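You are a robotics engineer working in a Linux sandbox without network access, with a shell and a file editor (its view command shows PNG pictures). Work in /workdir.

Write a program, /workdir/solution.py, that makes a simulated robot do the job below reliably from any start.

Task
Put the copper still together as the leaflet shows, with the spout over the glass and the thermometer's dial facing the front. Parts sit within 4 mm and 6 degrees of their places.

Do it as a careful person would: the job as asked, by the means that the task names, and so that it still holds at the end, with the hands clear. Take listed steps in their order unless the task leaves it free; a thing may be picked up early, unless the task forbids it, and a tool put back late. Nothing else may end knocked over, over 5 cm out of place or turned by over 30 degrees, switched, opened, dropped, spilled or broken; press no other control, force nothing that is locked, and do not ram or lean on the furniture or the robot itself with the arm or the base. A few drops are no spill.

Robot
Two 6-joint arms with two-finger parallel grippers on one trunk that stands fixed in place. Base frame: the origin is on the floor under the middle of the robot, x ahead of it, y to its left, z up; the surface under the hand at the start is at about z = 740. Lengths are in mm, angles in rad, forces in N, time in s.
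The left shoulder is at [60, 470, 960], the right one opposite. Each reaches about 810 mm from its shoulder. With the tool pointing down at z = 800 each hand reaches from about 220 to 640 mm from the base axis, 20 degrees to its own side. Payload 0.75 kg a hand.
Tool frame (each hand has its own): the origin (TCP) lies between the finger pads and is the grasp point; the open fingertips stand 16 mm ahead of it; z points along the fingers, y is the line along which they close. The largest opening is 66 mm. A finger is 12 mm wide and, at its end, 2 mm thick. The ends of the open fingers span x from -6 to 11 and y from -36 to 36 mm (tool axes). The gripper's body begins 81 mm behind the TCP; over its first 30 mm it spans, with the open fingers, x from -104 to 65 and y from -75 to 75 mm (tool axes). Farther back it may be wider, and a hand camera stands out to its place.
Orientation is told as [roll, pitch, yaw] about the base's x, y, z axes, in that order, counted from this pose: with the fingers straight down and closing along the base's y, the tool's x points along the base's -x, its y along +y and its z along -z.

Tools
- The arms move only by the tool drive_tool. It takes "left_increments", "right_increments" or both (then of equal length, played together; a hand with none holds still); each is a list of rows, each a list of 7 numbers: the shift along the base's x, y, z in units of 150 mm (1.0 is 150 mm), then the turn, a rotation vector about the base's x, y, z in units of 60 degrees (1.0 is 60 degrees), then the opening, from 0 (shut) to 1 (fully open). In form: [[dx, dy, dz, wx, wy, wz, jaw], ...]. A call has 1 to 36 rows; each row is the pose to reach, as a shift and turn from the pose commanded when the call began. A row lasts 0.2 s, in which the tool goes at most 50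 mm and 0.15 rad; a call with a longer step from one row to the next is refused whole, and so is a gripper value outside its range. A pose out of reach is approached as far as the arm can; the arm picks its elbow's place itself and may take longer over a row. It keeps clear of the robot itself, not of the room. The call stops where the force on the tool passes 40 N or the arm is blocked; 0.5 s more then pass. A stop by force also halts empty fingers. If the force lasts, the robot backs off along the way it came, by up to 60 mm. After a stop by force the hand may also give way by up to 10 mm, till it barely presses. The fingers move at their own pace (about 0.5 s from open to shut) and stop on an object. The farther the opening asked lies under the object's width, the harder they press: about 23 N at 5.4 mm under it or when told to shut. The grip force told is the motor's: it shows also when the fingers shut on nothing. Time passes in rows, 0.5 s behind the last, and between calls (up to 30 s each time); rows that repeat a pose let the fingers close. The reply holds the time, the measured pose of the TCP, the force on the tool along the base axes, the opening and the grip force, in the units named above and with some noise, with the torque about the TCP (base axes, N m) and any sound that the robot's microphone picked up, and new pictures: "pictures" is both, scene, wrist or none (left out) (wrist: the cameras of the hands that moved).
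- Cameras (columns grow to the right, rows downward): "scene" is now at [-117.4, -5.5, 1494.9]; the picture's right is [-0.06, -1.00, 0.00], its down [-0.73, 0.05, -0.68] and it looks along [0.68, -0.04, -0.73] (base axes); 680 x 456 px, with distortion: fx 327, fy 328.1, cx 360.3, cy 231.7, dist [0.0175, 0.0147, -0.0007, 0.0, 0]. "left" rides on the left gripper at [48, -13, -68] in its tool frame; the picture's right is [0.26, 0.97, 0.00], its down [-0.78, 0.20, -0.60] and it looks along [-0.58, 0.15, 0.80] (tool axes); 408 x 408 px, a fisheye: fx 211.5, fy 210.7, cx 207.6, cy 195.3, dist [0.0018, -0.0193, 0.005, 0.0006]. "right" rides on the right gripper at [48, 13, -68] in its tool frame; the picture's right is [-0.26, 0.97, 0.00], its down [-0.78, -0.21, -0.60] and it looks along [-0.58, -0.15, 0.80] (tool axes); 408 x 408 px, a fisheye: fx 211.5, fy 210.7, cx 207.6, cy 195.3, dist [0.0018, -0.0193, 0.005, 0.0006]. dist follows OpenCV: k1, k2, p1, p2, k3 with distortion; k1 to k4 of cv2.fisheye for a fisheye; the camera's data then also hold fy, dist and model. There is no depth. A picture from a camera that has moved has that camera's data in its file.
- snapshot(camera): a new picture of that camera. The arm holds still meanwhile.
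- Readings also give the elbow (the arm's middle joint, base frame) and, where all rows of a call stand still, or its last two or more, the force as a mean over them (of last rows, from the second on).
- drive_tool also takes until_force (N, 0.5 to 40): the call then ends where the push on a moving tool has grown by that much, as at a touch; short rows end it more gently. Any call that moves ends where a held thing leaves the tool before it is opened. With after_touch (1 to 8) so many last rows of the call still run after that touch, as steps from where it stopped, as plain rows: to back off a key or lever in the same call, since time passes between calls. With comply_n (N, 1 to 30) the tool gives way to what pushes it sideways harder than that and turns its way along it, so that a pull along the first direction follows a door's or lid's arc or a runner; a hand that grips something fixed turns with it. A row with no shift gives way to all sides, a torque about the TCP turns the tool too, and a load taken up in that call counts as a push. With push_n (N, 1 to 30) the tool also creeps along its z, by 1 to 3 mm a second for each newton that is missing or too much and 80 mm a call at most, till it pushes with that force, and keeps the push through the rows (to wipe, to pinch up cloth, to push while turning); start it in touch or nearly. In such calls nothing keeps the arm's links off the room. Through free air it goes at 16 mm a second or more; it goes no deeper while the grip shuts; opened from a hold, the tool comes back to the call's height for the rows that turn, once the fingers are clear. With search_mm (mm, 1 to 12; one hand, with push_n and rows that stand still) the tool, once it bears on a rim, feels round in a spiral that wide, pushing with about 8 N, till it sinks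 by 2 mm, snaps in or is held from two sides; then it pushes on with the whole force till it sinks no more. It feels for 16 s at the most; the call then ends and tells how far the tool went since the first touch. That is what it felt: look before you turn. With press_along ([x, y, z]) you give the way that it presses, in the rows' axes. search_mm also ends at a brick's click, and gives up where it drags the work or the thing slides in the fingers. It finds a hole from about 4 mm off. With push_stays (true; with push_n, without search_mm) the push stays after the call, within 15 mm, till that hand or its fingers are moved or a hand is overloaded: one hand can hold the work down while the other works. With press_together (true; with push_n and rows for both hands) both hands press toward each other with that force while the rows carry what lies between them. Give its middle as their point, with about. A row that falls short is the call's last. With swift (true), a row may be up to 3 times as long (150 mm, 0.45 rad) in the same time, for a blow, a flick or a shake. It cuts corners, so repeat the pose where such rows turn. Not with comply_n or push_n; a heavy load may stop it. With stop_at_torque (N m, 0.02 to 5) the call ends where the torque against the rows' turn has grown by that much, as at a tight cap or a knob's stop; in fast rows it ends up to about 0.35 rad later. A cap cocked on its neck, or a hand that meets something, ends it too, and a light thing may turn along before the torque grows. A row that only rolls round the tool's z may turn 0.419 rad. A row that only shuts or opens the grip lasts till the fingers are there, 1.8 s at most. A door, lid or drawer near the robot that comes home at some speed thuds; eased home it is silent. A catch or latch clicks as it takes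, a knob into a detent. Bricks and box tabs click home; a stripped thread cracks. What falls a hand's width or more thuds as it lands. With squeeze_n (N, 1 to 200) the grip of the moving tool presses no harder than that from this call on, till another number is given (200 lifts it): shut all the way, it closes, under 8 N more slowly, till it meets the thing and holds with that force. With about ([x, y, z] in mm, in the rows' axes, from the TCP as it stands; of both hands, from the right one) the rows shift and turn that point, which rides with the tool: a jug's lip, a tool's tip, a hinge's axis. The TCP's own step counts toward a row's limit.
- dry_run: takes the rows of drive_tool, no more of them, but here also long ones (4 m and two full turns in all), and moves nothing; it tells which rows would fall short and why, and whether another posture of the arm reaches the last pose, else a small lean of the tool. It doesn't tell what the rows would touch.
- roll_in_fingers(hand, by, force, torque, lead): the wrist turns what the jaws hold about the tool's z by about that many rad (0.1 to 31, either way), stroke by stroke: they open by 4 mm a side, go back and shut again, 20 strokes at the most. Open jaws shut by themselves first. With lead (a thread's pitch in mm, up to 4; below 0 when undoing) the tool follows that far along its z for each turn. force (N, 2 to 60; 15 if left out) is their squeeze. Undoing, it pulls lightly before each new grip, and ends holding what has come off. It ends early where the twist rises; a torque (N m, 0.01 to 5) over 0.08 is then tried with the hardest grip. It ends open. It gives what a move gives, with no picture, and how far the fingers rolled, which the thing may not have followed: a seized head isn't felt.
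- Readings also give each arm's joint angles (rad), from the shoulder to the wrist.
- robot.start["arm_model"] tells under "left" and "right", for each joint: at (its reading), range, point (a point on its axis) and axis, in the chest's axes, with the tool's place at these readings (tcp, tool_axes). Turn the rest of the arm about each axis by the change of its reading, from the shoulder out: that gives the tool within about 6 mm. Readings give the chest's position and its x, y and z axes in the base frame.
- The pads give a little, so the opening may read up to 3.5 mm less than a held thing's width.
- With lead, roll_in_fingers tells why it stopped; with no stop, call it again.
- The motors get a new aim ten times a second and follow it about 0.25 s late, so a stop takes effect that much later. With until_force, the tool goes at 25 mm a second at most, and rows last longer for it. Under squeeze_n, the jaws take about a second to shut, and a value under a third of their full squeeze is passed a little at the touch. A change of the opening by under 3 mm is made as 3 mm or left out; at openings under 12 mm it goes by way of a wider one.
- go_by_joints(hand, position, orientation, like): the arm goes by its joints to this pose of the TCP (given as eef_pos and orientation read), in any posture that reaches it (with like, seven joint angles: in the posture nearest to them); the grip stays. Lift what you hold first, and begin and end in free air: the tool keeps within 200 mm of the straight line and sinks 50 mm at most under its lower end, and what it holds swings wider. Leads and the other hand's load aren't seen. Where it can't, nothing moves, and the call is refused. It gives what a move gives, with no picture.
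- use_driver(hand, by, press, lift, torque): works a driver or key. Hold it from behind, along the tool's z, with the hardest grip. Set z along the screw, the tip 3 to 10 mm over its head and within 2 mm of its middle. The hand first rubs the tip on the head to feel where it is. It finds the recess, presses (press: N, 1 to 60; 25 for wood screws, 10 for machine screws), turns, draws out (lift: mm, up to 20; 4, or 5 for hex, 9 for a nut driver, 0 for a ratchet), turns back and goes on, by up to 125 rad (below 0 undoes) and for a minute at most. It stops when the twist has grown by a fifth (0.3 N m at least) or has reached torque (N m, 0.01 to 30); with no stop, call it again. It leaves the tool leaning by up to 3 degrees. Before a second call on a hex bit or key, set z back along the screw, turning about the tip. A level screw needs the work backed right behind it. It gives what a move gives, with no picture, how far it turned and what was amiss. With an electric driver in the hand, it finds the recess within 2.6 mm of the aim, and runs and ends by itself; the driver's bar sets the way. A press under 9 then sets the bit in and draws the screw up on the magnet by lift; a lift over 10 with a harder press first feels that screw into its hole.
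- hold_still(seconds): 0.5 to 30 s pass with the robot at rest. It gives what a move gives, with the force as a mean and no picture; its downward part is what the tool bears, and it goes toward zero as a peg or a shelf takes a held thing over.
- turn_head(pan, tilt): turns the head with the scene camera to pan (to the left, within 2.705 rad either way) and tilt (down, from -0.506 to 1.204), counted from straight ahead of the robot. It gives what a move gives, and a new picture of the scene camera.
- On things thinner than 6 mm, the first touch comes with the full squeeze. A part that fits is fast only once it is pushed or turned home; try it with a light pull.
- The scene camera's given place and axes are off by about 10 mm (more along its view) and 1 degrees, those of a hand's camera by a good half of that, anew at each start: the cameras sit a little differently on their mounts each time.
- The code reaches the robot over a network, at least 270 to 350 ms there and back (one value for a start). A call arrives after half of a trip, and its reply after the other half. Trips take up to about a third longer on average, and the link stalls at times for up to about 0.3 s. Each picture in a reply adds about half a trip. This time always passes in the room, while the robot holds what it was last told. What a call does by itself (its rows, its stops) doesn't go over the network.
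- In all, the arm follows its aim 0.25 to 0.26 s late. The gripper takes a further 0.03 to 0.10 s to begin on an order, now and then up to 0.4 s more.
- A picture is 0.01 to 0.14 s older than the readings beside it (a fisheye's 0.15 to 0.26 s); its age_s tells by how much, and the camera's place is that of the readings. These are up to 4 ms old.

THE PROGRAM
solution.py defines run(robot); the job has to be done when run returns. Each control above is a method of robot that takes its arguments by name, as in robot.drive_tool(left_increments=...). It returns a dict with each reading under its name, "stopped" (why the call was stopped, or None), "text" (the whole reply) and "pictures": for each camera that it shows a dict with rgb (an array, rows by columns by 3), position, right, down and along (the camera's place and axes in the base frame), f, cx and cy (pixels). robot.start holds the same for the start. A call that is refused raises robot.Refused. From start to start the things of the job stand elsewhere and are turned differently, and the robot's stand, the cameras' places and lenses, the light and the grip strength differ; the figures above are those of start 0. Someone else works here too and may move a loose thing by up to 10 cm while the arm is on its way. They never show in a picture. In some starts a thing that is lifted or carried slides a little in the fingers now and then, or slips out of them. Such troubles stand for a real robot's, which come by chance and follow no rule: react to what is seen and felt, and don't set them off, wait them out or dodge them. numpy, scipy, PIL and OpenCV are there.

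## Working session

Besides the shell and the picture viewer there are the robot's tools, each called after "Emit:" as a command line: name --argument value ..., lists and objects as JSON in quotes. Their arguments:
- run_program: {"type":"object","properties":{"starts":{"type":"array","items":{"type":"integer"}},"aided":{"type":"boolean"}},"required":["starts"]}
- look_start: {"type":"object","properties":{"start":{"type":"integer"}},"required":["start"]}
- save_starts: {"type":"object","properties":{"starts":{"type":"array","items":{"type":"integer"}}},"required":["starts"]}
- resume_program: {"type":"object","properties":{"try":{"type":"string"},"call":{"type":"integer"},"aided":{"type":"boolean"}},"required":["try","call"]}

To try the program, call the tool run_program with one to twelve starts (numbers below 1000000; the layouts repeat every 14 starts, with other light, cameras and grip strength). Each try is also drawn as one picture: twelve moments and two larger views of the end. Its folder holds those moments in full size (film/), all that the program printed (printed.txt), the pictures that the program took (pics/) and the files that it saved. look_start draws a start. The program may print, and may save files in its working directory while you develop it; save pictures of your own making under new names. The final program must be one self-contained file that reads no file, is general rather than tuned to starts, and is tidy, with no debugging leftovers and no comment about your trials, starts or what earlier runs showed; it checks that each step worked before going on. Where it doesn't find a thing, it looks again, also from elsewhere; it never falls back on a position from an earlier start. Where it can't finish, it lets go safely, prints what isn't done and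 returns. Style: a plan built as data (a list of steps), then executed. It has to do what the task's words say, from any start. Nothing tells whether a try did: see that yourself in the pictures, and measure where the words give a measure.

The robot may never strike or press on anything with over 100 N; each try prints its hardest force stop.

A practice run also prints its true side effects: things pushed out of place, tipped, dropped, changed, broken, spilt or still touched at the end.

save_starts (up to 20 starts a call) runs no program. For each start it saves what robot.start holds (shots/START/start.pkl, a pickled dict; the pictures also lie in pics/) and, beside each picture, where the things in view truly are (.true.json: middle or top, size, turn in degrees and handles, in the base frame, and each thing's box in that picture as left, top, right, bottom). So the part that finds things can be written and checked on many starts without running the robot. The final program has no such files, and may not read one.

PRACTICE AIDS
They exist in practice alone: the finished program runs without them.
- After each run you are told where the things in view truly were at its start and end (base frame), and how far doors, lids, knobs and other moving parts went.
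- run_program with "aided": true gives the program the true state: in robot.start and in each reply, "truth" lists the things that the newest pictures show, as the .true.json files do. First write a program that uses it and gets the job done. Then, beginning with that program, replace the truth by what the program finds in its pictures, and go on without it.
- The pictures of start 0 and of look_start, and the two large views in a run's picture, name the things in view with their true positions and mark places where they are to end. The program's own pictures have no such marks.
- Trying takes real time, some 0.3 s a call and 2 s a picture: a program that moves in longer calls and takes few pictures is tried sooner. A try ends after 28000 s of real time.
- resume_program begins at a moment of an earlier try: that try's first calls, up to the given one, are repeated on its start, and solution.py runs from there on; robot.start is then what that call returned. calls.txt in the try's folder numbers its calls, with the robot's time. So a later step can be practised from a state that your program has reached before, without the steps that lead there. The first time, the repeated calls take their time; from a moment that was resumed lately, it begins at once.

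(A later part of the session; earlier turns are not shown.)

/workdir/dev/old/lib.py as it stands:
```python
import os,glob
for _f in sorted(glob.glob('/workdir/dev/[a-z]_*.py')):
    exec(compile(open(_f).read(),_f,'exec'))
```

```bash
cd /workdir && ls && ls dev && wc -l dev/[a-z]_*.py dev/lib.py
```

```text
dev
pics
runs
shots
solution.py
start0
__pycache__
a_geo.py
arm5.pkl
b_mesh.py
c_pic.py
cal.pkl
cal.py
cal2.py
cal_base.json
cal_bucket.json
cal_burner.json
cal_head.json
cal_holder.json
cal_pipe.json
cal_pot.json
cal_thermometer.json
cal_trivet.json
crop.py
d_parts.py
e_arm.py
ed.py
f_track.py
flat.py
g_find.py
h_world.py
i_plan.py
j_act.py
job1.py
k_run.py
kin.py
lg.sh
lib.py
mkth.py
mkviews.py
old
par.json
par.py
sheet.py
sheet2.py
stub.sh
t1.py
t10.py
t11.py
t12.py
t13.py
t14.py
t15.py
t16.py
t17.py
t18.py
t19.py
t2.py
t20.py
t21.py
t22.py
t23.py
t24.py
t25.py
t26.py
t27.py
t28.py
t29.py
t3.py
t30.py
t31.py
t32.py
t33.py
t34.py
t35.py
t36.py
t37.py
t38.py
t39.py
t4.py
t5.py
t6.py
t7.py
t8.py
t9.py
th.pkl
th.py
thermo.py
unfish.py
views.pkl
vs.py
x1.py
xl.py
xlib.py
zo.py
   122 dev/a_geo.py
   237 dev/b_mesh.py
   147 dev/c_pic.py
   205 dev/d_parts.py
   160 dev/e_arm.py
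   131 dev/f_track.py
   161 dev/g_find.py
   327 dev/h_world.py
   230 dev/i_plan.py
   303 dev/j_act.py
   129 dev/k_run.py
   107 dev/lib.py
  2259 total
```

```bash
cd /workdir/dev && cat a_geo.py d_parts.py e_arm.py
```

```text
import functools
import itertools

import cv2
import numpy as np
from scipy.interpolate import CubicSpline
from scipy.ndimage import distance_transform_edt
from scipy.spatial import ConvexHull
from scipy.spatial.transform import Rotation

DEG = np.pi / 180
UP = np.array([0.0, 0.0, 1.0])
TABLE_Z = 740.0
HANDS = ("left", "right")


# ---------------------------------------------------------------- rigid motions


def unit(v):
    v = np.asarray(v, float)
    return v / (np.linalg.norm(v, axis=-1, keepdims=True) + 1e-12)


def around(angle, radius=1.0, z=0.0):
    return np.array([radius * np.cos(angle), radius * np.sin(angle), z])


def rot_x(a):
    c, s = np.cos(a), np.sin(a)
    return np.array([[1, 0, 0], [0, c, -s], [0, s, c]])


def rot_y(a):
    c, s = np.cos(a), np.sin(a)
    return np.array([[c, 0, s], [0, 1, 0], [-s, 0, c]])


def rot_z(a):
    c, s = np.cos(a), np.sin(a)
    return np.array([[c, -s, 0], [s, c, 0], [0, 0, 1]])


def rot_exp(w):
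    return cv2.Rodrigues(np.array(w, float))[0]


def rot_log(rot):
    return Rotation.from_matrix(rot).as_rotvec()


def pose(pos=(0, 0, 0), rot=np.eye(3)):
    t = np.eye(4)
    t[:3, :3], t[:3, 3] = rot, pos
    return t


def inverse(t):
    return pose(-t[:3, 3] @ t[:3, :3], t[:3, :3].T)


def carry(t, points):
    return np.asarray(points, float) @ t[:3, :3].T + t[:3, 3]


def twist(d):
    return pose(d[:3], rot_exp(d[3:]))


def untwist(t):
    return np.r_[t[:3, 3], rot_log(t[:3, :3])]


def shifted(t, by):
    return pose(by) @ t


def swivelled(t, angle):
    return pose(t[:3, 3], rot_z(angle) @ t[:3, :3])


def heading(t):
    return np.arctan2(t[1, 0], t[0, 0])


def wrap(a, period=2 * np.pi):
    return (a + period / 2) % period - period / 2


def gap(a, b):
    """Distance and angle between two poses."""
    cos = (np.sum(a[:3, :3] * b[:3, :3]) - 1) / 2
    return np.linalg.norm(a[:3, 3] - b[:3, 3]), np.arccos(np.clip(cos, -1, 1))


def blend(a, b, share):
    turn = rot_exp(share * rot_log(b[:3, :3] @ a[:3, :3].T))
    return pose(a[:3, 3] + share * (b[:3, 3] - a[:3, 3]), turn @ a[:3, :3])


def transfer(t):
    """Matrix that takes a small motion told in the frame `t` to the frame that holds it."""
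    m = np.zeros((6, 6))
    m[:3, :3] = m[3:, 3:] = t[:3, :3]
    m[:3, 3:] = np.cross(t[:3, 3], t[:3, :3].T).T
    return m


def variance(shift, turn):
    """Covariance of a small motion from its spreads (mm, degrees), one or three of each."""
    return np.diag(np.r_[np.ones(3) * shift, np.ones(3) * turn * DEG] ** 2)


def thin_out(points, step):
    """Indices of the first point in each cube of that size."""
    cells = np.floor(points / step).astype(np.int64) @ [1, 1 << 20, 1 << 40]
    return np.sort(np.unique(cells, return_index=True)[1])


def carry_all(poses, points):
    """The points as each of many poses carries them."""
    return points @ poses[:, :3, :3].transpose(0, 2, 1) + poses[:, None, :3, 3]


# ---------------------------------------------------------------- the gripper

FINGERTIP, MAX_OPENING = 16.0, 66.0
TAKING, LEAVING = 16.0, 8.0  # how much wider than a part the jaws are opened
FINGERS_AT = np.array([2.5, 0.0, 0.0])  # the gripper's frame, midway along the fingertips' width, from the TCP
LENS_AT = np.array([45.5, 0.0, -68.0])
PALM = Shape(box("robot", (-106, 63), (-75, 75), (-125, -81)), box("robot", (-60, 45), (-45, 45), (-230, -125)),
             box("robot", (40, 68), (-30, 30), (-81, -72)))
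PLATFORM = Shape(box("robot", (-100, 170), (-560, 560), (TABLE_Z, 880)))


@functools.lru_cache(32)
def jaws(width):
    """The two fingers in the gripper's frame."""
    blade = [(-5.3, 0, 16), (5.3, 0, 16), (-8.5, 2, 16), (4.4, 2, 16),
             (-31, 6.9, -58), (26.4, 6.9, -58), (-19, 31.3, -58), (20.2, 31.3, -58)]
    root = [(x, y, z) for x, z in ((15, -44), (28, -55), (28, -62), (22, -80), (-12, -80), (-12, -50)) for y in (0, 26)]
    pieces = []
    for side, (corners, sharp_from) in itertools.product((1, -1), ((blade, -38), (root, 0))):
        piece = block("robot", (np.array(corners) + (0, width / 2, 0)) * (1, side, 1))
        piece.creases = piece.creases[piece.creases[:, 0, 2] > sharp_from]
        pieces.append(piece)
    return Shape(*pieces)


@functools.lru_cache(32)
def gripper_points(width):
    """Points on the gripper, densest at the fingertips, and the extra room that each should have."""
    fine, coarse = jaws(width).cloud(5.0)[0], jaws(width).cloud(10.0)[0]
    points = np.r_[fine[fine[:, 2] > -15], coarse[coarse[:, 2] <= -15], PALM.cloud(24.0)[0]]
    return points, np.minimum(0.07 * (FINGERTIP - points[:, 2]), 10)


def opening_for(width, slack):
    return np.minimum(np.round(width) + slack, MAX_OPENING)


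def pinches(centre, axis, width, closing, beyond=7.0, drawback=0.0, step=8):
    """Grips that close along `closing`, lean by every angle to `axis` and reach that far beyond `centre`."""
    grips = []
    for side, lean in itertools.product((1, -1), np.arange(0, 360, step) * DEG):
        y = side * unit(closing)
        z = rot_exp(lean * y) @ -unit(axis)
        grips.append((pose(np.array(centre) + (beyond - FINGERTIP) * z, np.c_[np.cross(y, z), y, z]), width, drawback))
    return grips


def bar_pinches(centre, axis, width, beyond=7.0, drawback=0.0):
    closings = [rot_exp(a * unit(axis)) @ (0, 1, 0) for a in np.arange(0, 180, 10) * DEG]
    return [grip for closing in closings for grip in pinches(centre, axis, width, closing, beyond, drawback)]


# ---------------------------------------------------------------- the kit

ROUND = 36
LEG_ANGLES = np.array([90, 210, 330]) * DEG
PIN_X = 70.15


class Part:
    """A thing's shape, its symmetry about its own z, its grips, the sides that it can rest on,
    the tips that the hand's camera should see while it is held, and how far closing fingers may turn it."""

    def __init__(self, pieces, symmetry=1, pinches=(), downs=(), tips=(), swivel=0):
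        self.shape, self.symmetry, self.pinches, self.tips = Shape(*pieces), symmetry, pinches, np.array(tips, float)
        self.swivels = np.unique([-swivel, 0, swivel]) * DEG
        self.cloud, self.paint = self.shape.cloud(np.clip(self.shape.radius / 22, 1.5, 3.5))
        self.coarse = self.cloud[thin_out(self.cloud, np.clip(self.shape.radius / 8, 4, 10))]
        self.rests = [self.resting(down) for down in ((0, 0, -1), *downs)]

    def grips(self):
        """Poses of the gripper in the part's frame that leave it room, with their widths and drawbacks."""
        places, widths, drawbacks = (np.array(column) for column in zip(*self.pinches))
        room = np.full(len(places), FAR)
        for width in np.unique(widths):
            some = widths == width
            for opening in (opening_for(width, LEAVING), opening_for(width, TAKING)):
                points, pad = gripper_points(opening)
                room[some] = np.minimum(room[some], (self.shape.distance(carry_all(places[some], points)) - pad / 2).min(1))
        places, widths, drawbacks = places[room > 1.2], widths[room > 1.2], drawbacks[room > 1.2]
        return places, widths, drawbacks, np.array([self.hidden(place, width) for place, width in zip(places, widths)])

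    def hidden(self, grip, width):
        """The share of the tips that the camera can't see in this grip."""
        if not len(self.tips):
            return 0.0
        eye = carry(grip, LENS_AT)
        rays = unit(self.tips - eye)
        depth = cast_all([(self.shape, np.eye(4)), (jaws(round(width)), grip)], eye, rays)[0]
        return np.mean((depth < np.linalg.norm(self.tips - eye, axis=1) - 10) | (rays @ unit(grip[:3, 3] - eye) < 0.62))

    def likest(self, place, other):
        """The pose that looks the same as `place` and is turned most like `other`."""
        turn = place[:3, :3].T @ other[:3, :3]
        spin = np.arctan2(turn[1, 0] - turn[0, 1], turn[0, 0] + turn[1, 1])
        return place @ pose(rot=rot_z(spin if self.symmetry == ROUND else spin - wrap(spin, 2 * np.pi / self.symmetry)))

    def turns(self, place, step):
        """The turns about the vertical, that many degrees apart, that make the part look different."""
        return np.arange(0, 360 / (self.symmetry if place[2, 2] > 0.95 else 1), step) * DEG

    def tumbles(self):
        """The part on the table with every side down, as it may lean on something after a fall."""
        spins = lambda tilt: np.linspace(0, 2 * np.pi / self.symmetry, int(16 * np.sin(tilt) / self.symmetry) + 1, False)
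        return [self.resting(around(spin, np.sin(tilt), -np.cos(tilt))) for tilt in np.arange(0, 181, 20) * DEG for spin in spins(tilt)]

    def resting(self, down):
        rot = Rotation.align_vectors([-UP], [down])[0].as_matrix()
        return pose((0, 0, TABLE_Z - np.min(self.shape.faces @ rot[2])), rot)


def wall_pinches(radius, z, width, angles, beyond, drawback=0.0):
    return [grip for a in angles for grip in pinches(around(a, radius, z), UP, width, around(a), beyond, drawback)]


def make_base():
    holes = [lathe(("pit", (0, 16.2), (5, 16.3)), ("pit", (0, 16.4))).at(pose(around(a, 53.2) - (85, 0, 0)))
             for a in LEG_ANGLES]
    pedestal = lathe(("iron", (0, 16.3), (23.9, 16.3)), ("iron", (23.9, 17)), ("iron", (7.7, 32.5)),
                     ("iron", (7.7, 68.7)), ("iron", (44.8, 68.7)), ("iron", (44.8, 79.3)),
                     ("iron", (41.3, 79.3)), ("iron", (41.3, 73)), ("iron", (0, 73)))
    return Part([box("walnut", (-165.1, 165.1), (-72.1, 72.1), (0, 16.3)), *holes, pedestal.at(pose((55.1, 0, 0))),
                 hoop("brass", 27.2, 3.2, (-85, 0, 19)), hoop("brass", 19.8, 3.2, (131.3, 0, 19))])


def make_burner():
    body = lathe(("brass", (0, 0), (23.95, 0)), ("brass", (23.95, 16.7)), ("brass", (5.4, 25.1)),
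                 ("brass", (5.4, 29.9)), ("brass", (3.2, 29.9)), ("steel", (3.2, 34)), ("steel", (0, 34)))
    return Part([body], ROUND, bar_pinches((0, 0, 13), UP, 47.9, 4.5) + bar_pinches((0, 0, 17), UP, 47.9, 5.5, 1.5))


def make_trivet():
    band = lathe(("iron", (46.3, 42), (50.1, 42)), ("iron", (50.1, 57.6)), ("iron", (46.3, 57.6)),
                 ("iron", (46.3, 42)), ("iron", (46.4, 42)))
    legs = [rod("iron", 3.55, 0, 54.5).at(pose(around(a, 53.4))) for a in LEG_ANGLES]
    angles = (LEG_ANGLES[:, None] + np.arange(24, 97, 12) * DEG).ravel()
    return Part([band, *legs], 3, wall_pinches(48.2, 51, 3.8, angles, 7.0))


def make_pot():
    body = lathe(("copper", (0, 0), (36.5, 0)),
                 ("copper", (53.3, 6.7), (60.85, 32), (57.15, 50), (42.4, 64.9), (26.5, 70.5)),
                 ("copper", (26.5, 87.6)), ("copper", (23.2, 87.6)), ("hollow", (23.2, 60)), ("hollow", (0, 60)))
    loop = rounded([(50, -18.2, 45.15), (78.85, -18.2, 58.35), (78.85, 18.2, 58.35), (50, 18.2, 45.15)], 14.7)
    handles = [tube("brass", 2.75, loop, (-13.2, 0, 28.85)).at(pose(rot=rot_z(a))) for a in (0, np.pi)]
    return Part([body, *handles], 2, bar_pinches((0, 0, 81), UP, 52.6, 6))


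def make_head():
    body = lathe(("copper", (0, 0), (21.1, 0)), ("copper", (21.1, 18.9)),
                 ("copper", (38.4, 20), (44.1, 30), (37.2, 42), (20, 52), (11.7, 60.3)))
    return Part([body, socket(10.5, 6.45, 60.3, 77.9)], ROUND, bar_pinches((0, 0, 70), UP, 21))


def make_glass():
    body = lathe(("glass", (0, 0), (16.5, 0)), ("glass", (19.7, 46)), ("glass", (18.2, 46)),
                 ("glass", (15, 5)), ("glass", (0, 5)))
    grips = bar_pinches((0, 0, 39), UP, 39) + wall_pinches(17.2, 48, 7.0, np.arange(0, 360, 10) * DEG, 6.3, 2.0)
    return Part([body, hoop("cobalt", 18.8, 2.8, (0, 0, 47.1))], ROUND, grips)


def make_bucket():
    body = lathe(("copper", (0, 0), (39.3, 0)), ("copper", (40.5, 82.3)), ("copper", (36.7, 82.3)),
                 ("hollow", (36.7, 50)), ("hollow", (0, 50)))
    spout = tube("copper", 3.4, rounded([(36, 0, 16.1), (72.3, 0, 14.7), (77.9, 0, 3.1)], 5))
    return Part([body, hoop("copper", 38.8, 3.7, (0, 0, 82.3)), socket(10.65, 6.35, 82.2, 103.6), spout],
                1, bar_pinches((0, 0, 95), UP, 21.2))


def make_pipe():
    neck = [(-70.2, 54), (-70.1, 64), (-65, 73), (-53, 75.6), (-40, 74.6), (-10, 68.3), (20, 60.4), (48, 51.7),
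            (61.1, 45.6), (68.9, 36), (70.2, 26), (70.2, 17.7)]
    ends = [lathe(round_end("brass", 5.45, z - 0.8), ("brass", (5.45, z + 12.4)), ("brass", (8.9, z + 12.4)),
                  ("brass", (8.9, z + 18.1)), ("brass", (0, z + 18.1))).at(pose((x, 0, 0)))
            for x, z in ((PIN_X, 0), (-PIN_X, 36.2))]
    grips = bar_pinches((-3, 0, 66.5), unit((1, 0, -0.255)), 11.9, 9) + bar_pinches((-40, 0, 89), UP, 13.3, 3.5, 1.0)
    return Part([tube("copper", 5.95, [(x, 0, z) for x, z in neck]), *ends, socket(6.65, 2.85, 72, 95.4).at(pose((-40, 0, 0)))],
                1, grips, [(0, 1, 0), (0, -1, 0)], [(PIN_X, 0, 14), (-PIN_X, 0, 50)])


def make_thermometer():
    case = lathe(("steel", (0, -5.6), (16.6, -5.6)), ("chrome", (16.6, 5.6)), ("steel", (0, 5.6)))
    stem = lathe(round_end("chrome", 2.1, -34), ("chrome", (2.1, -16)), ("chrome", (0, -16)))
    grips = pinches((0, 0, 0), UP, 11.4, (0, 1, 0), 5) + pinches((0, 0, 0), UP, 11.4, (0, 1, 0), -5, 1.0, 4)
    for a, beyond in itertools.product(np.arange(-45, 46, 15) * DEG, (2.0, 0.3)):
        grips += pinches((0, 0, 0), (0, 1, 0), 33.4, (np.cos(a), 0, np.sin(a)), beyond, 0.9 + a * a - 0.3 * beyond)
    return Part([case.at(pose(rot=rot_x(90 * DEG))), stem], 2, grips,
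                [(0, 1, 0), (0, -1, 0), (0.89, 0, -0.46), (-0.89, 0, -0.46)], [(0, 0, z) for z in (-33, -29, -25)], 14)


def make_holder():
    return Part([box("pine", (-117.6, 117.6), (-32, 32), (0, 23.5)), box("pine", (-113.9, -81.9), (-16, 16), (23.5, 59.5))])


def make_leaflet():
    return Part([block("paper", [(x + d, y, z) for x, z in ((0, 0), (120, 270)) for y in (-210, 210) for d in (0, 3)])])


KIT = {"leaflet": make_leaflet(), "base": make_base(), "pot": make_pot(), "bucket": make_bucket(), "head": make_head(),
       "holder": make_holder(), "burner": make_burner(), "glass": make_glass(), "trivet": make_trivet(),
       "pipe": make_pipe(), "thermometer": make_thermometer()}


# ---------------------------------------------------------------- arms

SHOULDER = {"left": np.array([60.0, 470.0, 960.0]), "right": np.array([60.0, -470.0, 960.0])}
JOINTS = (((0, 0, 0), 2), ((0, 0, 0), 1), ((60, 0, 300), 1), ((0, 0, 300), 2), ((0, 0, 0), 1), ((0, 0, 0), 2))
UPPER_ARM, CRANK, FOREARM, WRIST_TO_TCP = np.hypot(60, 300), np.arctan2(60, 300), 300.0, 199.7
LIMB_RADIUS = 48.0
JOINT_LOW = np.array([-2.2, -0.9, 0.42, -1.95, 0.19, -3.0])
JOINT_HIGH = np.array([2.2, 1.215, 2.7, 1.95, 2.15, 3.0])
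JOINT_PLAY = np.array([3.1, 21.4, 8.3, 3.2, 5.6, 3.5]) * 1e-3  # how far friction keeps a joint behind its aim
JOINT_SAG = np.array([0, 16, 17, 35, 21, 0]) * 1e-6  # how far weight bends it for each mm of the hand's lever
JOINT_NOISE = np.array([1.0, 2.2, 3.5, 1.8, 2.5, 2.0]) * 1e-3  # scatter of where it comes to rest
JOINT_STEP = np.array([0.6, 2, 1, 1, 1, 1]) * 1e-3  # smaller moves don't count as a change of direction
FINGERS_DOWN = np.diag([-1.0, 1.0, -1.0])


def link(k, angles):
    offset, axis = JOINTS[k]
    t, (a, b) = np.zeros((*np.shape(angles), 4, 4)) + pose(offset), (2, 0) if axis == 1 else (0, 1)
    t[..., a, a] = t[..., b, b] = np.cos(angles)
    t[..., b, a], t[..., a, b] = np.sin(angles), -np.sin(angles)
    return t


def tool_at(hand, joints):
    t = pose(SHOULDER[hand])
    for k in range(6):
        t = t @ link(k, joints[..., k])
    return t @ pose((0, 0, WRIST_TO_TCP))


def limbs_at(hand, joints):
    """Points along the middle of the arm, from halfway up to the elbow out to the wrist."""
    upper = pose(SHOULDER[hand]) @ link(0, joints[:, 0]) @ link(1, joints[:, 1])
    return np.concatenate([carry_all(upper, np.linspace((30, 0, 150), JOINTS[2][0], 4)),
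                           carry_all(upper @ link(2, joints[:, 2]), np.linspace((0, 0, 40), JOINTS[3][0], 7))], 1)


def joints_for(hand, tools):
    """Joint angles for one or many tool poses; the elbow is straight where a pose is out of reach."""
    x, y, z = np.moveaxis(tools[..., :3, 3] - WRIST_TO_TCP * tools[..., :3, 2] - SHOULDER[hand], -1, 0)
    cos = np.clip((x * x + y * y + z * z - UPPER_ARM ** 2 - FOREARM ** 2) / (2 * UPPER_ARM * FOREARM), -1, 1)
    bend, waist = np.arccos(cos), np.arctan2(y, x)
    lean = np.arctan2(np.hypot(x, y), z) - np.arctan2(FOREARM * np.sin(bend), UPPER_ARM + FOREARM * cos)
    c, s, cp, sp = np.cos(waist), np.sin(waist), np.cos(lean + bend), np.sin(lean + bend)
    forearm = np.stack([c * cp, s * cp, -sp, -s, c, 0 * c, c * sp, s * sp, cp], -1).reshape(*c.shape, 3, 3)
    m = forearm @ tools[..., :3, :3]
    return np.stack([waist, lean - CRANK, bend + CRANK, np.arctan2(m[..., 1, 2], m[..., 0, 2]),
                     np.arccos(np.clip(m[..., 2, 2], -1, 1)), np.arctan2(m[..., 2, 1], -m[..., 2, 0])], -1)


def strain(joints, margin=0.0):
    """Grows as joints come near their ends, and is infinite within the margin of them."""
    room = np.minimum(joints - JOINT_LOW, JOINT_HIGH - joints)
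    cost = np.sum(np.maximum(1 - room / (0.3, 0.12, 0.4, 0.6, 0.35, 0.3), 0) ** 2, -1)
    return np.where(room.min(-1) > margin, cost, np.inf)


def stray(a, b):
    """How one or many poses `b` differ from `a`: the shift in the base's axes and the turn in the tool's."""
    return np.concatenate([b[..., :3, 3] - a[:3, 3], rot_log(a[:3, :3].T @ b[..., :3, :3])], -1)


def jacobian(hand, joints):
    return stray(tool_at(hand, joints), tool_at(hand, joints + 1e-4 * np.eye(6))).T / 1e-4


class Arm:
    """Drives one arm along joint paths, making up for the lag that friction and weight give each joint."""

    def __init__(self, robot, hand):
        self.robot, self.hand, self.opening = robot, hand, MAX_OPENING
        self.read(robot.start)
        self.play, self.sides = JOINT_PLAY.copy(), np.zeros(6)
        self.aim = tool_at(hand, self.aim_for(self.joints))
        self.doubt = np.diag(np.r_[np.zeros(6), 0.12 * JOINT_PLAY] ** 2)  # covariance of the aim and of each joint's play
        self.doubt[:6, :6] = variance(4, 1)

    def read(self, reply):
        roll, pitch, yaw = reply[f"{self.hand}_orientation"]
        self.tool = pose(reply[f"{self.hand}_eef_pos"], rot_z(yaw) @ rot_y(pitch) @ rot_x(roll) @ FINGERS_DOWN)
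        self.joints, self.width = joints_for(self.hand, self.tool), reply[f"{self.hand}_width"]
        self.overstretched = reply[f"{self.hand}_joint angles"][3] < CRANK
        self.reply = reply  # DEV

    def aim_for(self, joints):
        """What the joints have to be told so as to come to rest at these angles."""
        levers = -jacobian(self.hand, joints)[2]
        lag = self.sides * self.play - JOINT_SAG * levers
        lag[1] += 16e-6 * self.sides[1] * (levers[1] - 500) - 0.0147 * np.sin(joints[1] + CRANK) - 0.0076
        return joints + lag

    def forget_aim(self):
        self.aim = self.tool
        self.doubt[:6, :6] += variance(12, 2)

    def follow(self, path, speed=30.0, free=True, **options):
        """Goes through the joint angles of `path` at `speed` mm a row; tells whether nothing stopped it."""
        if self.overstretched:
            self.bend_elbow()
        start, aims, paces = self.joints, [joints_for(self.hand, self.aim)], []
        for last, joints in zip([start, *path], path):
            self.sides = np.where(np.abs(joints - last) > JOINT_STEP, np.sign(joints - last), self.sides)
            aims += [self.aim_for(last), self.aim_for(joints)]
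            paces += [40.0, speed]
        rows = [row for a, b, pace in zip(aims, aims[1:], paces) for row in self.rows_between(a, b, pace)]
        done = self.drive([*rows, tool_at(self.hand, aims[-1])], **options)
        dev_follow(self, start, path, aims, None, done, free)  # DEV
        if done and free:
            self.learn(self.joints - start, path[-1] - last)
        return done

    def rows_between(self, a, b, pace):
        marks = tool_at(self.hand, np.linspace(a, b, 7))
        far, turn = 6 * np.max([gap(*pair) for pair in zip(marks, marks[1:])], 0)
        count = np.ceil(max(far / pace, max(turn, np.abs(b - a).max()) / min(pace / 200, 0.13)) - 0.03)
        return tool_at(self.hand, np.linspace(a, b, int(count) + 1)[1:])

    def drive(self, rows, **options):
        while rows:
            turns = [gap(self.aim, row)[1] for row in rows[:36]]
            count = next((k for k, turn in enumerate(turns) if turn > 2.8), len(turns))
            steps = [[*map(float, (row[:3, 3] - self.aim[:3, 3]) / 150),
                      *map(float, rot_log(row[:3, :3] @ self.aim[:3, :3].T) / (60 * DEG)),
                      float(self.opening / MAX_OPENING)] for row in rows[:count]]
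            reply = self.robot.drive_tool(**{f"{self.hand}_increments": steps}, **options)
            self.read(reply)
            self.aim, rows = rows[count - 1], rows[count:]
            if reply["stopped"] or "out of reach" in reply["text"]:
                note("STOP", self.hand, reply["stopped"], [t for t in reply["text"].split("\n") if "reach" in t])  # DEV
                self.forget_aim()
                return False
        return True

    def learn(self, way, last_leg):
        """Corrects the tracked aim and each joint's play from where the joints came to rest."""
        far = np.abs(way).max()
        sliding = np.where(far > 0.3, np.abs(last_leg) > 0.02, way * self.sides > 0.003)
        noise = np.where(sliding, JOINT_NOISE * (1 + min(far, 0.5)), self.play)
        lever = jacobian(self.hand, self.joints)
        rows = np.c_[np.eye(6), -lever * self.sides * sliding]
        self.doubt[:6, :6] += variance(0.2 + min(far, 1), 0.03 + 0.1 * min(far, 1))
        gain = self.doubt @ rows.T @ np.linalg.inv(rows @ self.doubt @ rows.T + lever * noise ** 2 @ lever.T + variance(0.5, 0.17))
        step = gain @ stray(self.aim, tool_at(self.hand, self.aim_for(self.joints)))
        self.doubt -= gain @ rows @ self.doubt
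        self.aim = pose(self.aim[:3, 3] + step[:3], self.aim[:3, :3] @ rot_exp(step[3:6]))
        self.play = np.clip(self.play + step[6:], 0.4 * JOINT_PLAY, 1.6 * JOINT_PLAY)

    def bend_elbow(self):
        """Brings the elbow back when it has swung through straight."""
        roll, pitch, yaw = Rotation.from_matrix(self.tool[:3, :3] @ FINGERS_DOWN).as_euler("xyz")
        self.read(self.robot.go_by_joints(hand=self.hand, position=self.tool[:3, 3].tolist(), orientation=[roll, pitch, yaw],
                                          like=np.insert(self.joints, 2, 0).tolist()))
        self.forget_aim()

    def set_jaws(self, opening, **options):
        self.opening = np.clip(opening, 0, MAX_OPENING)
        self.drive([self.aim] * 2, **options)
        self.doubt[2, 2] += 1.5 ** 2
```

```bash
cd /workdir/dev && cat h_world.py
```

```text
# ---------------------------------------------------------------- what the robot knows

ROUGH, SEEN, SURE = range(3)  # how well a part's pose is known
DIAL_MARKS = 0.06  # unevenness of the light on a face from which it counts as the dial
PERCHES = {"pipe": pose((-27.5, 0, 12)), "thermometer": pose((94, 0, 12))}  # in the holder
WELL = pose((-40, 0, 116))  # the thermometer's place in the pipe


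def on_table(part, place, shift, turn):
    """Covariance of a part's pose when it may lie anywhere near, but flat on the table."""
    spin = 0 if part.symmetry == ROUND and place[2, 2] > 0.99 else turn
    to_own = transfer(pose(rot=place[:3, :3].T))
    return to_own @ variance((shift, shift, 0.3), (0.2, 0.2, spin)) @ to_own.T


class World:
    """The arms, the cameras and the parts, with their poses kept up to date from pictures."""

    def __init__(self, robot):
        self.robot, self.frames = robot, Frames()
        self.arms = {hand: Arm(robot, hand) for hand in HANDS}
        self.mounts, self.synced, self.trust = {}, {}, {}
        self.table, self.picture, self.touched = None, None, set()
        self.album, self.lead, self.dial_odds = [], 0.0, 0.0  # the views of the thermometer, and what they tell
        self.frames.put("scene camera", None, np.eye(4), variance((8, 8, 12), 1.0))
        for hand, arm in self.arms.items():
            chain = [(f"{hand} stand", variance(6, 0.6))]
            chain += [(f"{hand} joint {k}", variance(0, 2.2 * np.eye(3)[axis])) for k, (_, axis) in enumerate(JOINTS)]
            chain += [(f"{hand} flange", variance(3, 1.5)), (hand, SWAY), (f"{hand} camera", variance((4, 4, 5), 0.6))]
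            for (name, cov), parent in zip(chain, [None] + [name for name, _ in chain]):
                self.frames.put(name, parent, np.eye(4), cov)
            self.mounts[hand] = inverse(arm.tool) @ Picture(robot.start["pictures"][hand]).told
            self.frames.given[f"{hand} stand"] = pose(SHOULDER[hand])
            self.frames.given[f"{hand} flange"] = pose(FINGERS_AT + (0, 0, WRIST_TO_TCP))
            self.frames.given[f"{hand} camera"] = pose(-FINGERS_AT) @ self.mounts[hand]
            self.synced[hand] = arm.joints
            self.sync(hand)

    def place(self, name):
        return self.frames.place(name)

    def parts(self):
        return [name for name in KIT if name in self.trust]

    def centre(self, name):
        return carry(self.place(name), KIT[name].shape.centre)

    def held(self, hand):
        return next((name for name in self.parts() if self.frames.parent[name] == hand), None)

    def sync(self, hand):
        joints = self.arms[hand].joints
        self.frames.fade(hand, np.exp(-np.abs(joints - self.synced[hand]).max() / 0.4), SWAY)
        self.synced[hand] = joints
        for k, angle in enumerate(joints):
            self.frames.given[f"{hand} joint {k}"] = link(k, angle)

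    def calibration(self, hand):
        """What lies before and behind the nominal arm, and the offsets of its joints."""
        own = self.frames.own
        before = self.place(f"{hand} stand") @ pose(-SHOULDER[hand])
        behind = pose(FINGERS_AT) @ own[f"{hand} flange"] @ own[hand]
        return before, behind, np.array([rot_log(own[f"{hand} joint {k}"][:3, :3]).sum() for k in range(6)])

    def joints_for(self, hand, grippers):
        before, behind, offsets = self.calibration(hand)
        return joints_for(hand, inverse(before) @ grippers @ inverse(behind)) - offsets

    def grippers_at(self, hand, path):
        before, behind, offsets = self.calibration(hand)
        return before @ tool_at(hand, path + offsets) @ behind

    def shape(self, name):
        return jaws(round(4 * self.arms[name].width) / 4) if name in HANDS else KIT[name].shape

    def bodies(self, eye, but=None):
        """The posed shapes that may show in a camera."""
        bodies = [(self.shape(name), self.place(name)) for name in (*self.parts(), *HANDS) if name != but]
        return bodies + [(PLATFORM, np.eye(4))] + [(PALM, self.place(hand)) for hand in HANDS if eye != f"{hand} camera"]

    def obstacles(self, but=None):
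        things = [(KIT[name].shape, self.place(name)) for name in self.parts() if name != but]
        return things + [(PLATFORM, np.eye(4))]

    def snapshot(self, camera):
        reply = self.robot.snapshot(camera=camera)
        picture = Picture(reply["pictures"][camera])
        picture.eye, picture.seen, picture.missed, self.picture = f"{camera} camera", {}, set(), picture
        if camera in HANDS:
            self.arms[camera].joints = joints_for(camera, picture.told @ inverse(self.mounts[camera]))
            self.sync(camera)
        else:
            self.frames.given[picture.eye] = picture.told
        dev_shot(self, picture, reply)  # DEV
        return picture

    def fit(self, picture, name, looseness=0.0, start=None):
        cov = self.frames.spread(name, picture.eye) + looseness
        others = self.bodies(picture.eye, name)
        return Fit(picture, self.place(picture.eye), self.shape(name), others, self.place(name), cov, start)

    def accept(self, picture, name, fit):
        dev_fit(self, picture, name, fit)  # DEV
        self.frames.update(name, picture.eye, inverse(self.place(picture.eye)) @ fit.place, fit.weight, fit.pull)
        picture.seen[name] = fit
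        if name == "thermometer" and picture.fisheye:
            self.read_dial(picture)

    def track(self, picture, name, may_jump=False):
        """Corrects a pose from the picture, and notes in it whether the thing showed where it was expected."""
        fit, held = self.fit(picture, name), self.frames.parent[name] in HANDS
        if may_jump:
            jump = variance(4, 6) if KIT[name].pinches else on_table(KIT[name], self.place(name), 5, 3)
            loose = self.fit(picture, name, jump)
            if loose.support > max(fit.support + (0.08 if held else 0.15), FIRM_SUPPORT) or fit.surprise > MOST_SURPRISE:
                note("      jump", name, f"{fit.support:.2f} {fit.surprise:.1f} -> {loose.support:.2f}", untwist(inverse(self.place(name)) @ loose.place) / (1, 1, 1, DEG, DEG, DEG))  # DEV
                self.frames.loosen(name, jump)
                fit = loose
        if fit.support > GOOD_SUPPORT and fit.surprise < MOST_SURPRISE:
            return self.accept(picture, name, fit)
        dev_miss(self, picture, name, fit)  # DEV
        if fit.count > (20 if held else 80) and name in KIT and picture.fisheye and not POOR_SUPPORT < fit.support <= GOOD_SUPPORT:
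            picture.missed.add(name)

    def swing(self, picture, name):
        """Looks for a held part that has swung round between the fingers."""
        hand = self.frames.parent[name]
        pinch, camera, others = self.place(hand) @ pose((0, 0, FINGERTIP - 6)), self.place(picture.eye), self.bodies(picture.eye, name)
        places = [pinch @ pose(rot=rot_y(a)) @ inverse(pinch) @ self.place(name) for a in np.arange(-108, 109, 12) * DEG]
        fit = max((Fit(picture, camera, KIT[name].shape, others, place, variance(5, 6)) for place in places),
                  key=lambda fit: fit.support * min(fit.count, 60))
        note("      swing", name, f"{fit.support:.2f}", untwist(inverse(self.place(name)) @ fit.place) / (1, 1, 1, DEG, DEG, DEG))  # DEV
        if fit.support > FIRM_SUPPORT:
            self.frames.put(name, hand, inverse(self.place(hand)) @ fit.place, variance(5, 6))
            self.accept(picture, name, fit)
            picture.missed.discard(name)

    def perch(self, name):
        """The place that the holder has for a part, if any."""
        return self.place("holder") @ PERCHES[name] if name in PERCHES and "holder" in self.trust else None

    def borne(self, name, place):
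        """Whether the table or the holder can bear a part in this pose."""
        if self.perch(name) is None:
            return True
        if carry(place, KIT[name].cloud)[:, 2].min() > TABLE_Z + 6:
            return np.linalg.norm((self.perch(name) - place)[:2, 3]) < 22
        return np.any(np.abs(carry(inverse(self.place("holder")), place[:3, 3]))[:2] > (117, 32))

    def search(self, picture, name, area, rests, loose, refuted):
        """The likeliest pose of a part in the area: its merit, the pose before the fit, its covariance and the fit."""
        part, camera, others = KIT[name], self.place(picture.eye), self.bodies(picture.eye, name)
        search = Search(picture, camera, others, self.table, part, area, carry(rests[0], part.shape.centre)[2])
        found = [(score, place) for score, place in search.candidates(rests, 3 if loose else 6, refuted)
                 if loose or self.borne(name, place)]
        top = max([score for score, _ in found], default=0)

        def examine(place):
            cov = variance(15, 12) if loose else on_table(part, place, 30, 15)
            self.frames.put("guess", None, place, cov)
            fit = Fit(picture, camera, part.shape, others, place, self.frames.spread("guess", picture.eye), place)
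            merit = fit.support + (0.4 if picture.fisheye else 1.0) * search.slide(fit.place, 0)[0] / top
            dev_trial(name, merit, place, fit)  # DEV
            return merit, place, cov, fit

        trials = [examine(place) for score, place in found[:20 if loose else 10] if score > max(0.3 * top, 0)]
        if trials and part.symmetry != ROUND and part.pinches and not loose:
            _, place, _, fit = max(trials, key=lambda trial: trial[0])
            for _, spun in search.spins(fit.place):
                trials.append(examine(pose((*spun[:2, 3], place[2, 3]), rot_z(heading(spun @ inverse(place))) @ place[:3, :3])))
        return max(trials, key=lambda trial: trial[0], default=None)

    def search_faint(self, picture, area, refuted):
        """Like `search`, for the thermometer, whose edges only stand out over several pictures."""
        part, picture.camera, picture.others = KIT["thermometer"], self.place(picture.eye), self.bodies(picture.eye, "thermometer")
        self.album = [*self.album[-5:], picture]
        charts = [Chart(view, view.camera, view.others, self.table, area, TABLE_Z + 12, 3) for view in self.album]
        spots = charts[0].spots(sum(chart.roundness(view) for chart, view in zip(charts, self.album)), 17, 6, refuted)
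        starts = [shifted(part.rests[k], (*spot, 0)) for spot in spots for k in (0, 1, 3)]
        starts += [self.place(name) @ local for name, local in (("holder", PERCHES["thermometer"]), ("pipe", WELL),
                                                                ("thermometer", np.eye(4))) if self.trust.get(name)]
        place, count, rival = poll(self.album, part, starts or part.rests[:1], self.obstacles("thermometer"))
        self.lead, cov = count - rival, variance(2, 5) if "thermometer" in self.touched else on_table(part, place, 2, 8)
        self.frames.put("guess", None, place, cov)
        note(f"      poll {len(self.album)} views {count:.0f}/{rival:.0f}", err("thermometer", place))  # DEV
        return count, place, cov, Fit(picture, picture.camera, part.shape, picture.others, place, self.frames.spread("guess", picture.eye), place)

    def find(self, picture, name, centre=None, reach=0.0, refuted=()):
        """Searches the table, or the area round `centre`, for a part and tracks it; tells whether it showed."""
        part, area = KIT[name], self.table if centre is None else centre[:2] + np.array([[-reach], [reach]])
        aloft, faint = centre is not None and centre[2] > TABLE_Z + 75 and name in self.touched, name == "thermometer"
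        if faint:
            best = self.search_faint(picture, area, refuted)
        else:
            perched = [shifted(part.rests[0], PERCHES[name][:3, 3] * UP)] if self.perch(name) is not None else []
            best = None if aloft else self.search(picture, name, area, part.rests + perched, False, refuted)
        if name in self.touched and part.pinches and (best is None or best[3].support < (0.5 if faint else 0.8)):
            rests = [shifted(rest, UP * (centre[2] - carry(rest, part.shape.centre)[2] if aloft else 6)) for rest in part.tumbles]
            other = self.search(picture, name, area, rests, True, refuted)
            if best is None or other and other[3].support > best[3].support + 0.1:
                best = other
        if best is None or best[3].support < (GOOD_SUPPORT if faint else FIRM_SUPPORT if picture.fisheye else GOOD_SUPPORT / 3):
            return False
        _, place, cov, fit = best
        alike = part.likest(fit.place, self.place(name)) if name in self.trust else None
        near = alike is not None and np.all(np.less(gap(alike, self.place(name)), (6, 20 * DEG) if faint else (40, 30 * DEG)))
        again = near and self.fit(picture, name, start=alike)
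        if not (again and again.surprise < MOST_SURPRISE and again.support > fit.support - (0.15 if faint else 0.04)):
            self.forget(name)
            self.frames.put(name, None, place, cov)
            self.accept(picture, name, fit)
        elif name not in picture.seen:
            self.accept(picture, name, again)
        self.trust[name] = max(self.trust.get(name, ROUGH), SEEN if picture.fisheye else ROUGH)
        return True

    def settled(self, name):
        """Whether the newest picture leaves no doubt about which way a part is turned."""
        turns = np.diag(self.frames.spread(name, self.picture.eye))[3:5 if KIT[name].symmetry == ROUND else 6]
        if name == "thermometer":
            plain = self.dial_odds > 1 and (self.frames.parent[name] or len(self.album) > (2 if self.lead > 6 else 4))
        else:
            plain = KIT[name].symmetry == ROUND or name in self.picture.seen and self.picture.seen[name].shows_turn
        return plain and turns.max() < ((1.5 if self.frames.parent[name] else 4) * DEG) ** 2

    def roofed(self, name):
        """Whether a part stands under the pot, where it hardly shows and can't get away."""
        if name not in ("burner", "trivet") or self.frames.parent[name] != "base" or not self.trust.get("pot"):
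            return False
        over = self.place("pot")[:3, 3] - self.place(name)[:3, 3]
        return np.hypot(*over[:2]) < 20 and over[2] > 30

    def doubt(self, *names):
        for name in names:
            if name in self.trust and not self.roofed(name):
                self.trust[name] = min(self.trust[name], SEEN)

    def doubt_near(self, point, reach):
        near = [name for name in self.parts() if name != "leaflet" and self.frames.parent[name] not in HANDS
                and np.linalg.norm((self.centre(name) - point)[:2]) < reach + KIT[name].shape.radius]
        self.doubt(*near)
        self.touched.update(near)

    def forget(self, name):
        self.trust.pop(name, None)
        if name == "thermometer":
            self.dial_odds = 0.0

    def drop(self, name):
        """Reckons with a part having fallen from where it was last known to be."""
        below = self.centre(name) * (1, 1, 0)
        self.forget(name)
        self.frames.put(name, None, shifted(KIT[name].rests[0], below), variance(100, 90))
        self.trust[name] = ROUGH
        self.doubt_near(below, 120)

    def jostle(self, *names):
        """Allows for these things having shifted a little at a touch."""
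        for name in set(names):
            self.frames.loosen(name, variance(0.3, 0.3) if KIT[name].pinches else on_table(KIT[name], self.place(name), 0.5, 0.2) / 2)

    def read_dial(self, picture):
        """Tells the thermometer's dial from its plain back by the marks on it, and turns the estimate to suit."""
        camera, place = self.place(picture.eye), self.place("thermometer")
        eye = carry(inverse(place), camera[:3, 3])
        x, z = np.mgrid[-13:13.1, -13:13.1].reshape(2, -1)
        face = np.c_[x, np.full(len(x), 5.6 * np.sign(eye[1])), z][np.hypot(x, z) < 13.2]
        pixels, rays = picture.project(carry(inverse(camera) @ place, face)), carry(place, face) - camera[:3, 3]
        depth = cast_all(self.bodies(picture.eye, "thermometer"), camera[:3, 3], unit(rays))[0]
        shown = picture.inside(pixels) & (depth > np.linalg.norm(rays, axis=1))
        size = shown.mean() * abs(unit(eye)[1]) * (150 / np.linalg.norm(eye)) ** 2
        if shown.mean() < 0.9 or abs(unit(eye)[1]) < 0.35 or size < 0.25:
            return
        light = np.log(picture.sample(pixels[shown])[:, 1] + 14)
        trend = np.c_[face[shown], face[shown] ** 2]
        marks = np.std(light - trend @ np.linalg.lstsq(trend, light, rcond=None)[0])
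        self.dial_odds += np.clip(2 * np.log(marks / DIAL_MARKS), -1.5, 1.5) * -np.sign(eye[1])
        note(f"      dial marks {marks:.3f} size {size:.2f} side {np.sign(eye[1])} odds {self.dial_odds:.1f}", dev_side(self, picture))  # DEV
        if self.dial_odds < 0:
            self.frames.respin("thermometer", pose(rot=rot_z(np.pi)))
            self.dial_odds *= -1

    def prominence(self, picture, name):
        """How large a part shows in a picture, roughly."""
        points = carry(self.frames.between(name, picture.eye), KIT[name].coarse)
        shown = picture.inside(picture.project(points), 12).mean()
        return shown, np.sqrt(shown) * KIT[name].shape.radius / np.linalg.norm(points, axis=1).mean()

    def look(self, hand, *focus):
        """Takes a picture with a hand's camera and corrects all that shows in it; returns the names of those things."""
        picture, held = self.snapshot(hand), self.held(hand)
        if held:
            self.frames.loosen(held, variance(0.3, 0.4))
            self.track(picture, held, True)
            if held not in picture.seen:
                self.swing(picture, held)
        else:
            self.track(picture, hand)
        sizes = {name: self.prominence(picture, name) for name in self.parts() if name not in ("leaflet", held)}
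        for name in sorted(sizes, key=lambda name: -sizes[name][1]):
            shown, size = sizes[name]
            if self.trust[name] > ROUGH and (size > 0.09 or name in focus):
                self.track(picture, name, name in focus)
                if name in picture.missed and (shown > 0.9 or name in focus):
                    self.doubt(name)
            elif name not in (*self.touched, *focus, "thermometer") and shown > (0.85 if KIT[name].pinches else 0.55) and size > 0.12:
                self.find(picture, name, self.centre(name), 60)
        dev_looked(self, picture, picture.seen, focus)  # DEV
        return picture.seen

    def overview(self, names, refuted=()):
        """Roughly places these parts from a picture of the whole table; returns those that showed."""
        picture = self.snapshot("scene")
        if self.table is None:
            self.table = table_corners(picture, self.place(picture.eye))
        for name in self.parts():
            if self.trust[name] == SURE and self.frames.parent[name] not in HANDS:
                self.track(picture, name)
        found = []
        for name in names:
            perch = None if name in self.touched or refuted else self.perch(name)
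            if self.find(picture, name, None if perch is None else perch[:3, 3], 40, refuted):
                found.append(name)
        dev_looked(self, picture, picture.seen, list(names))  # DEV
        return found
```

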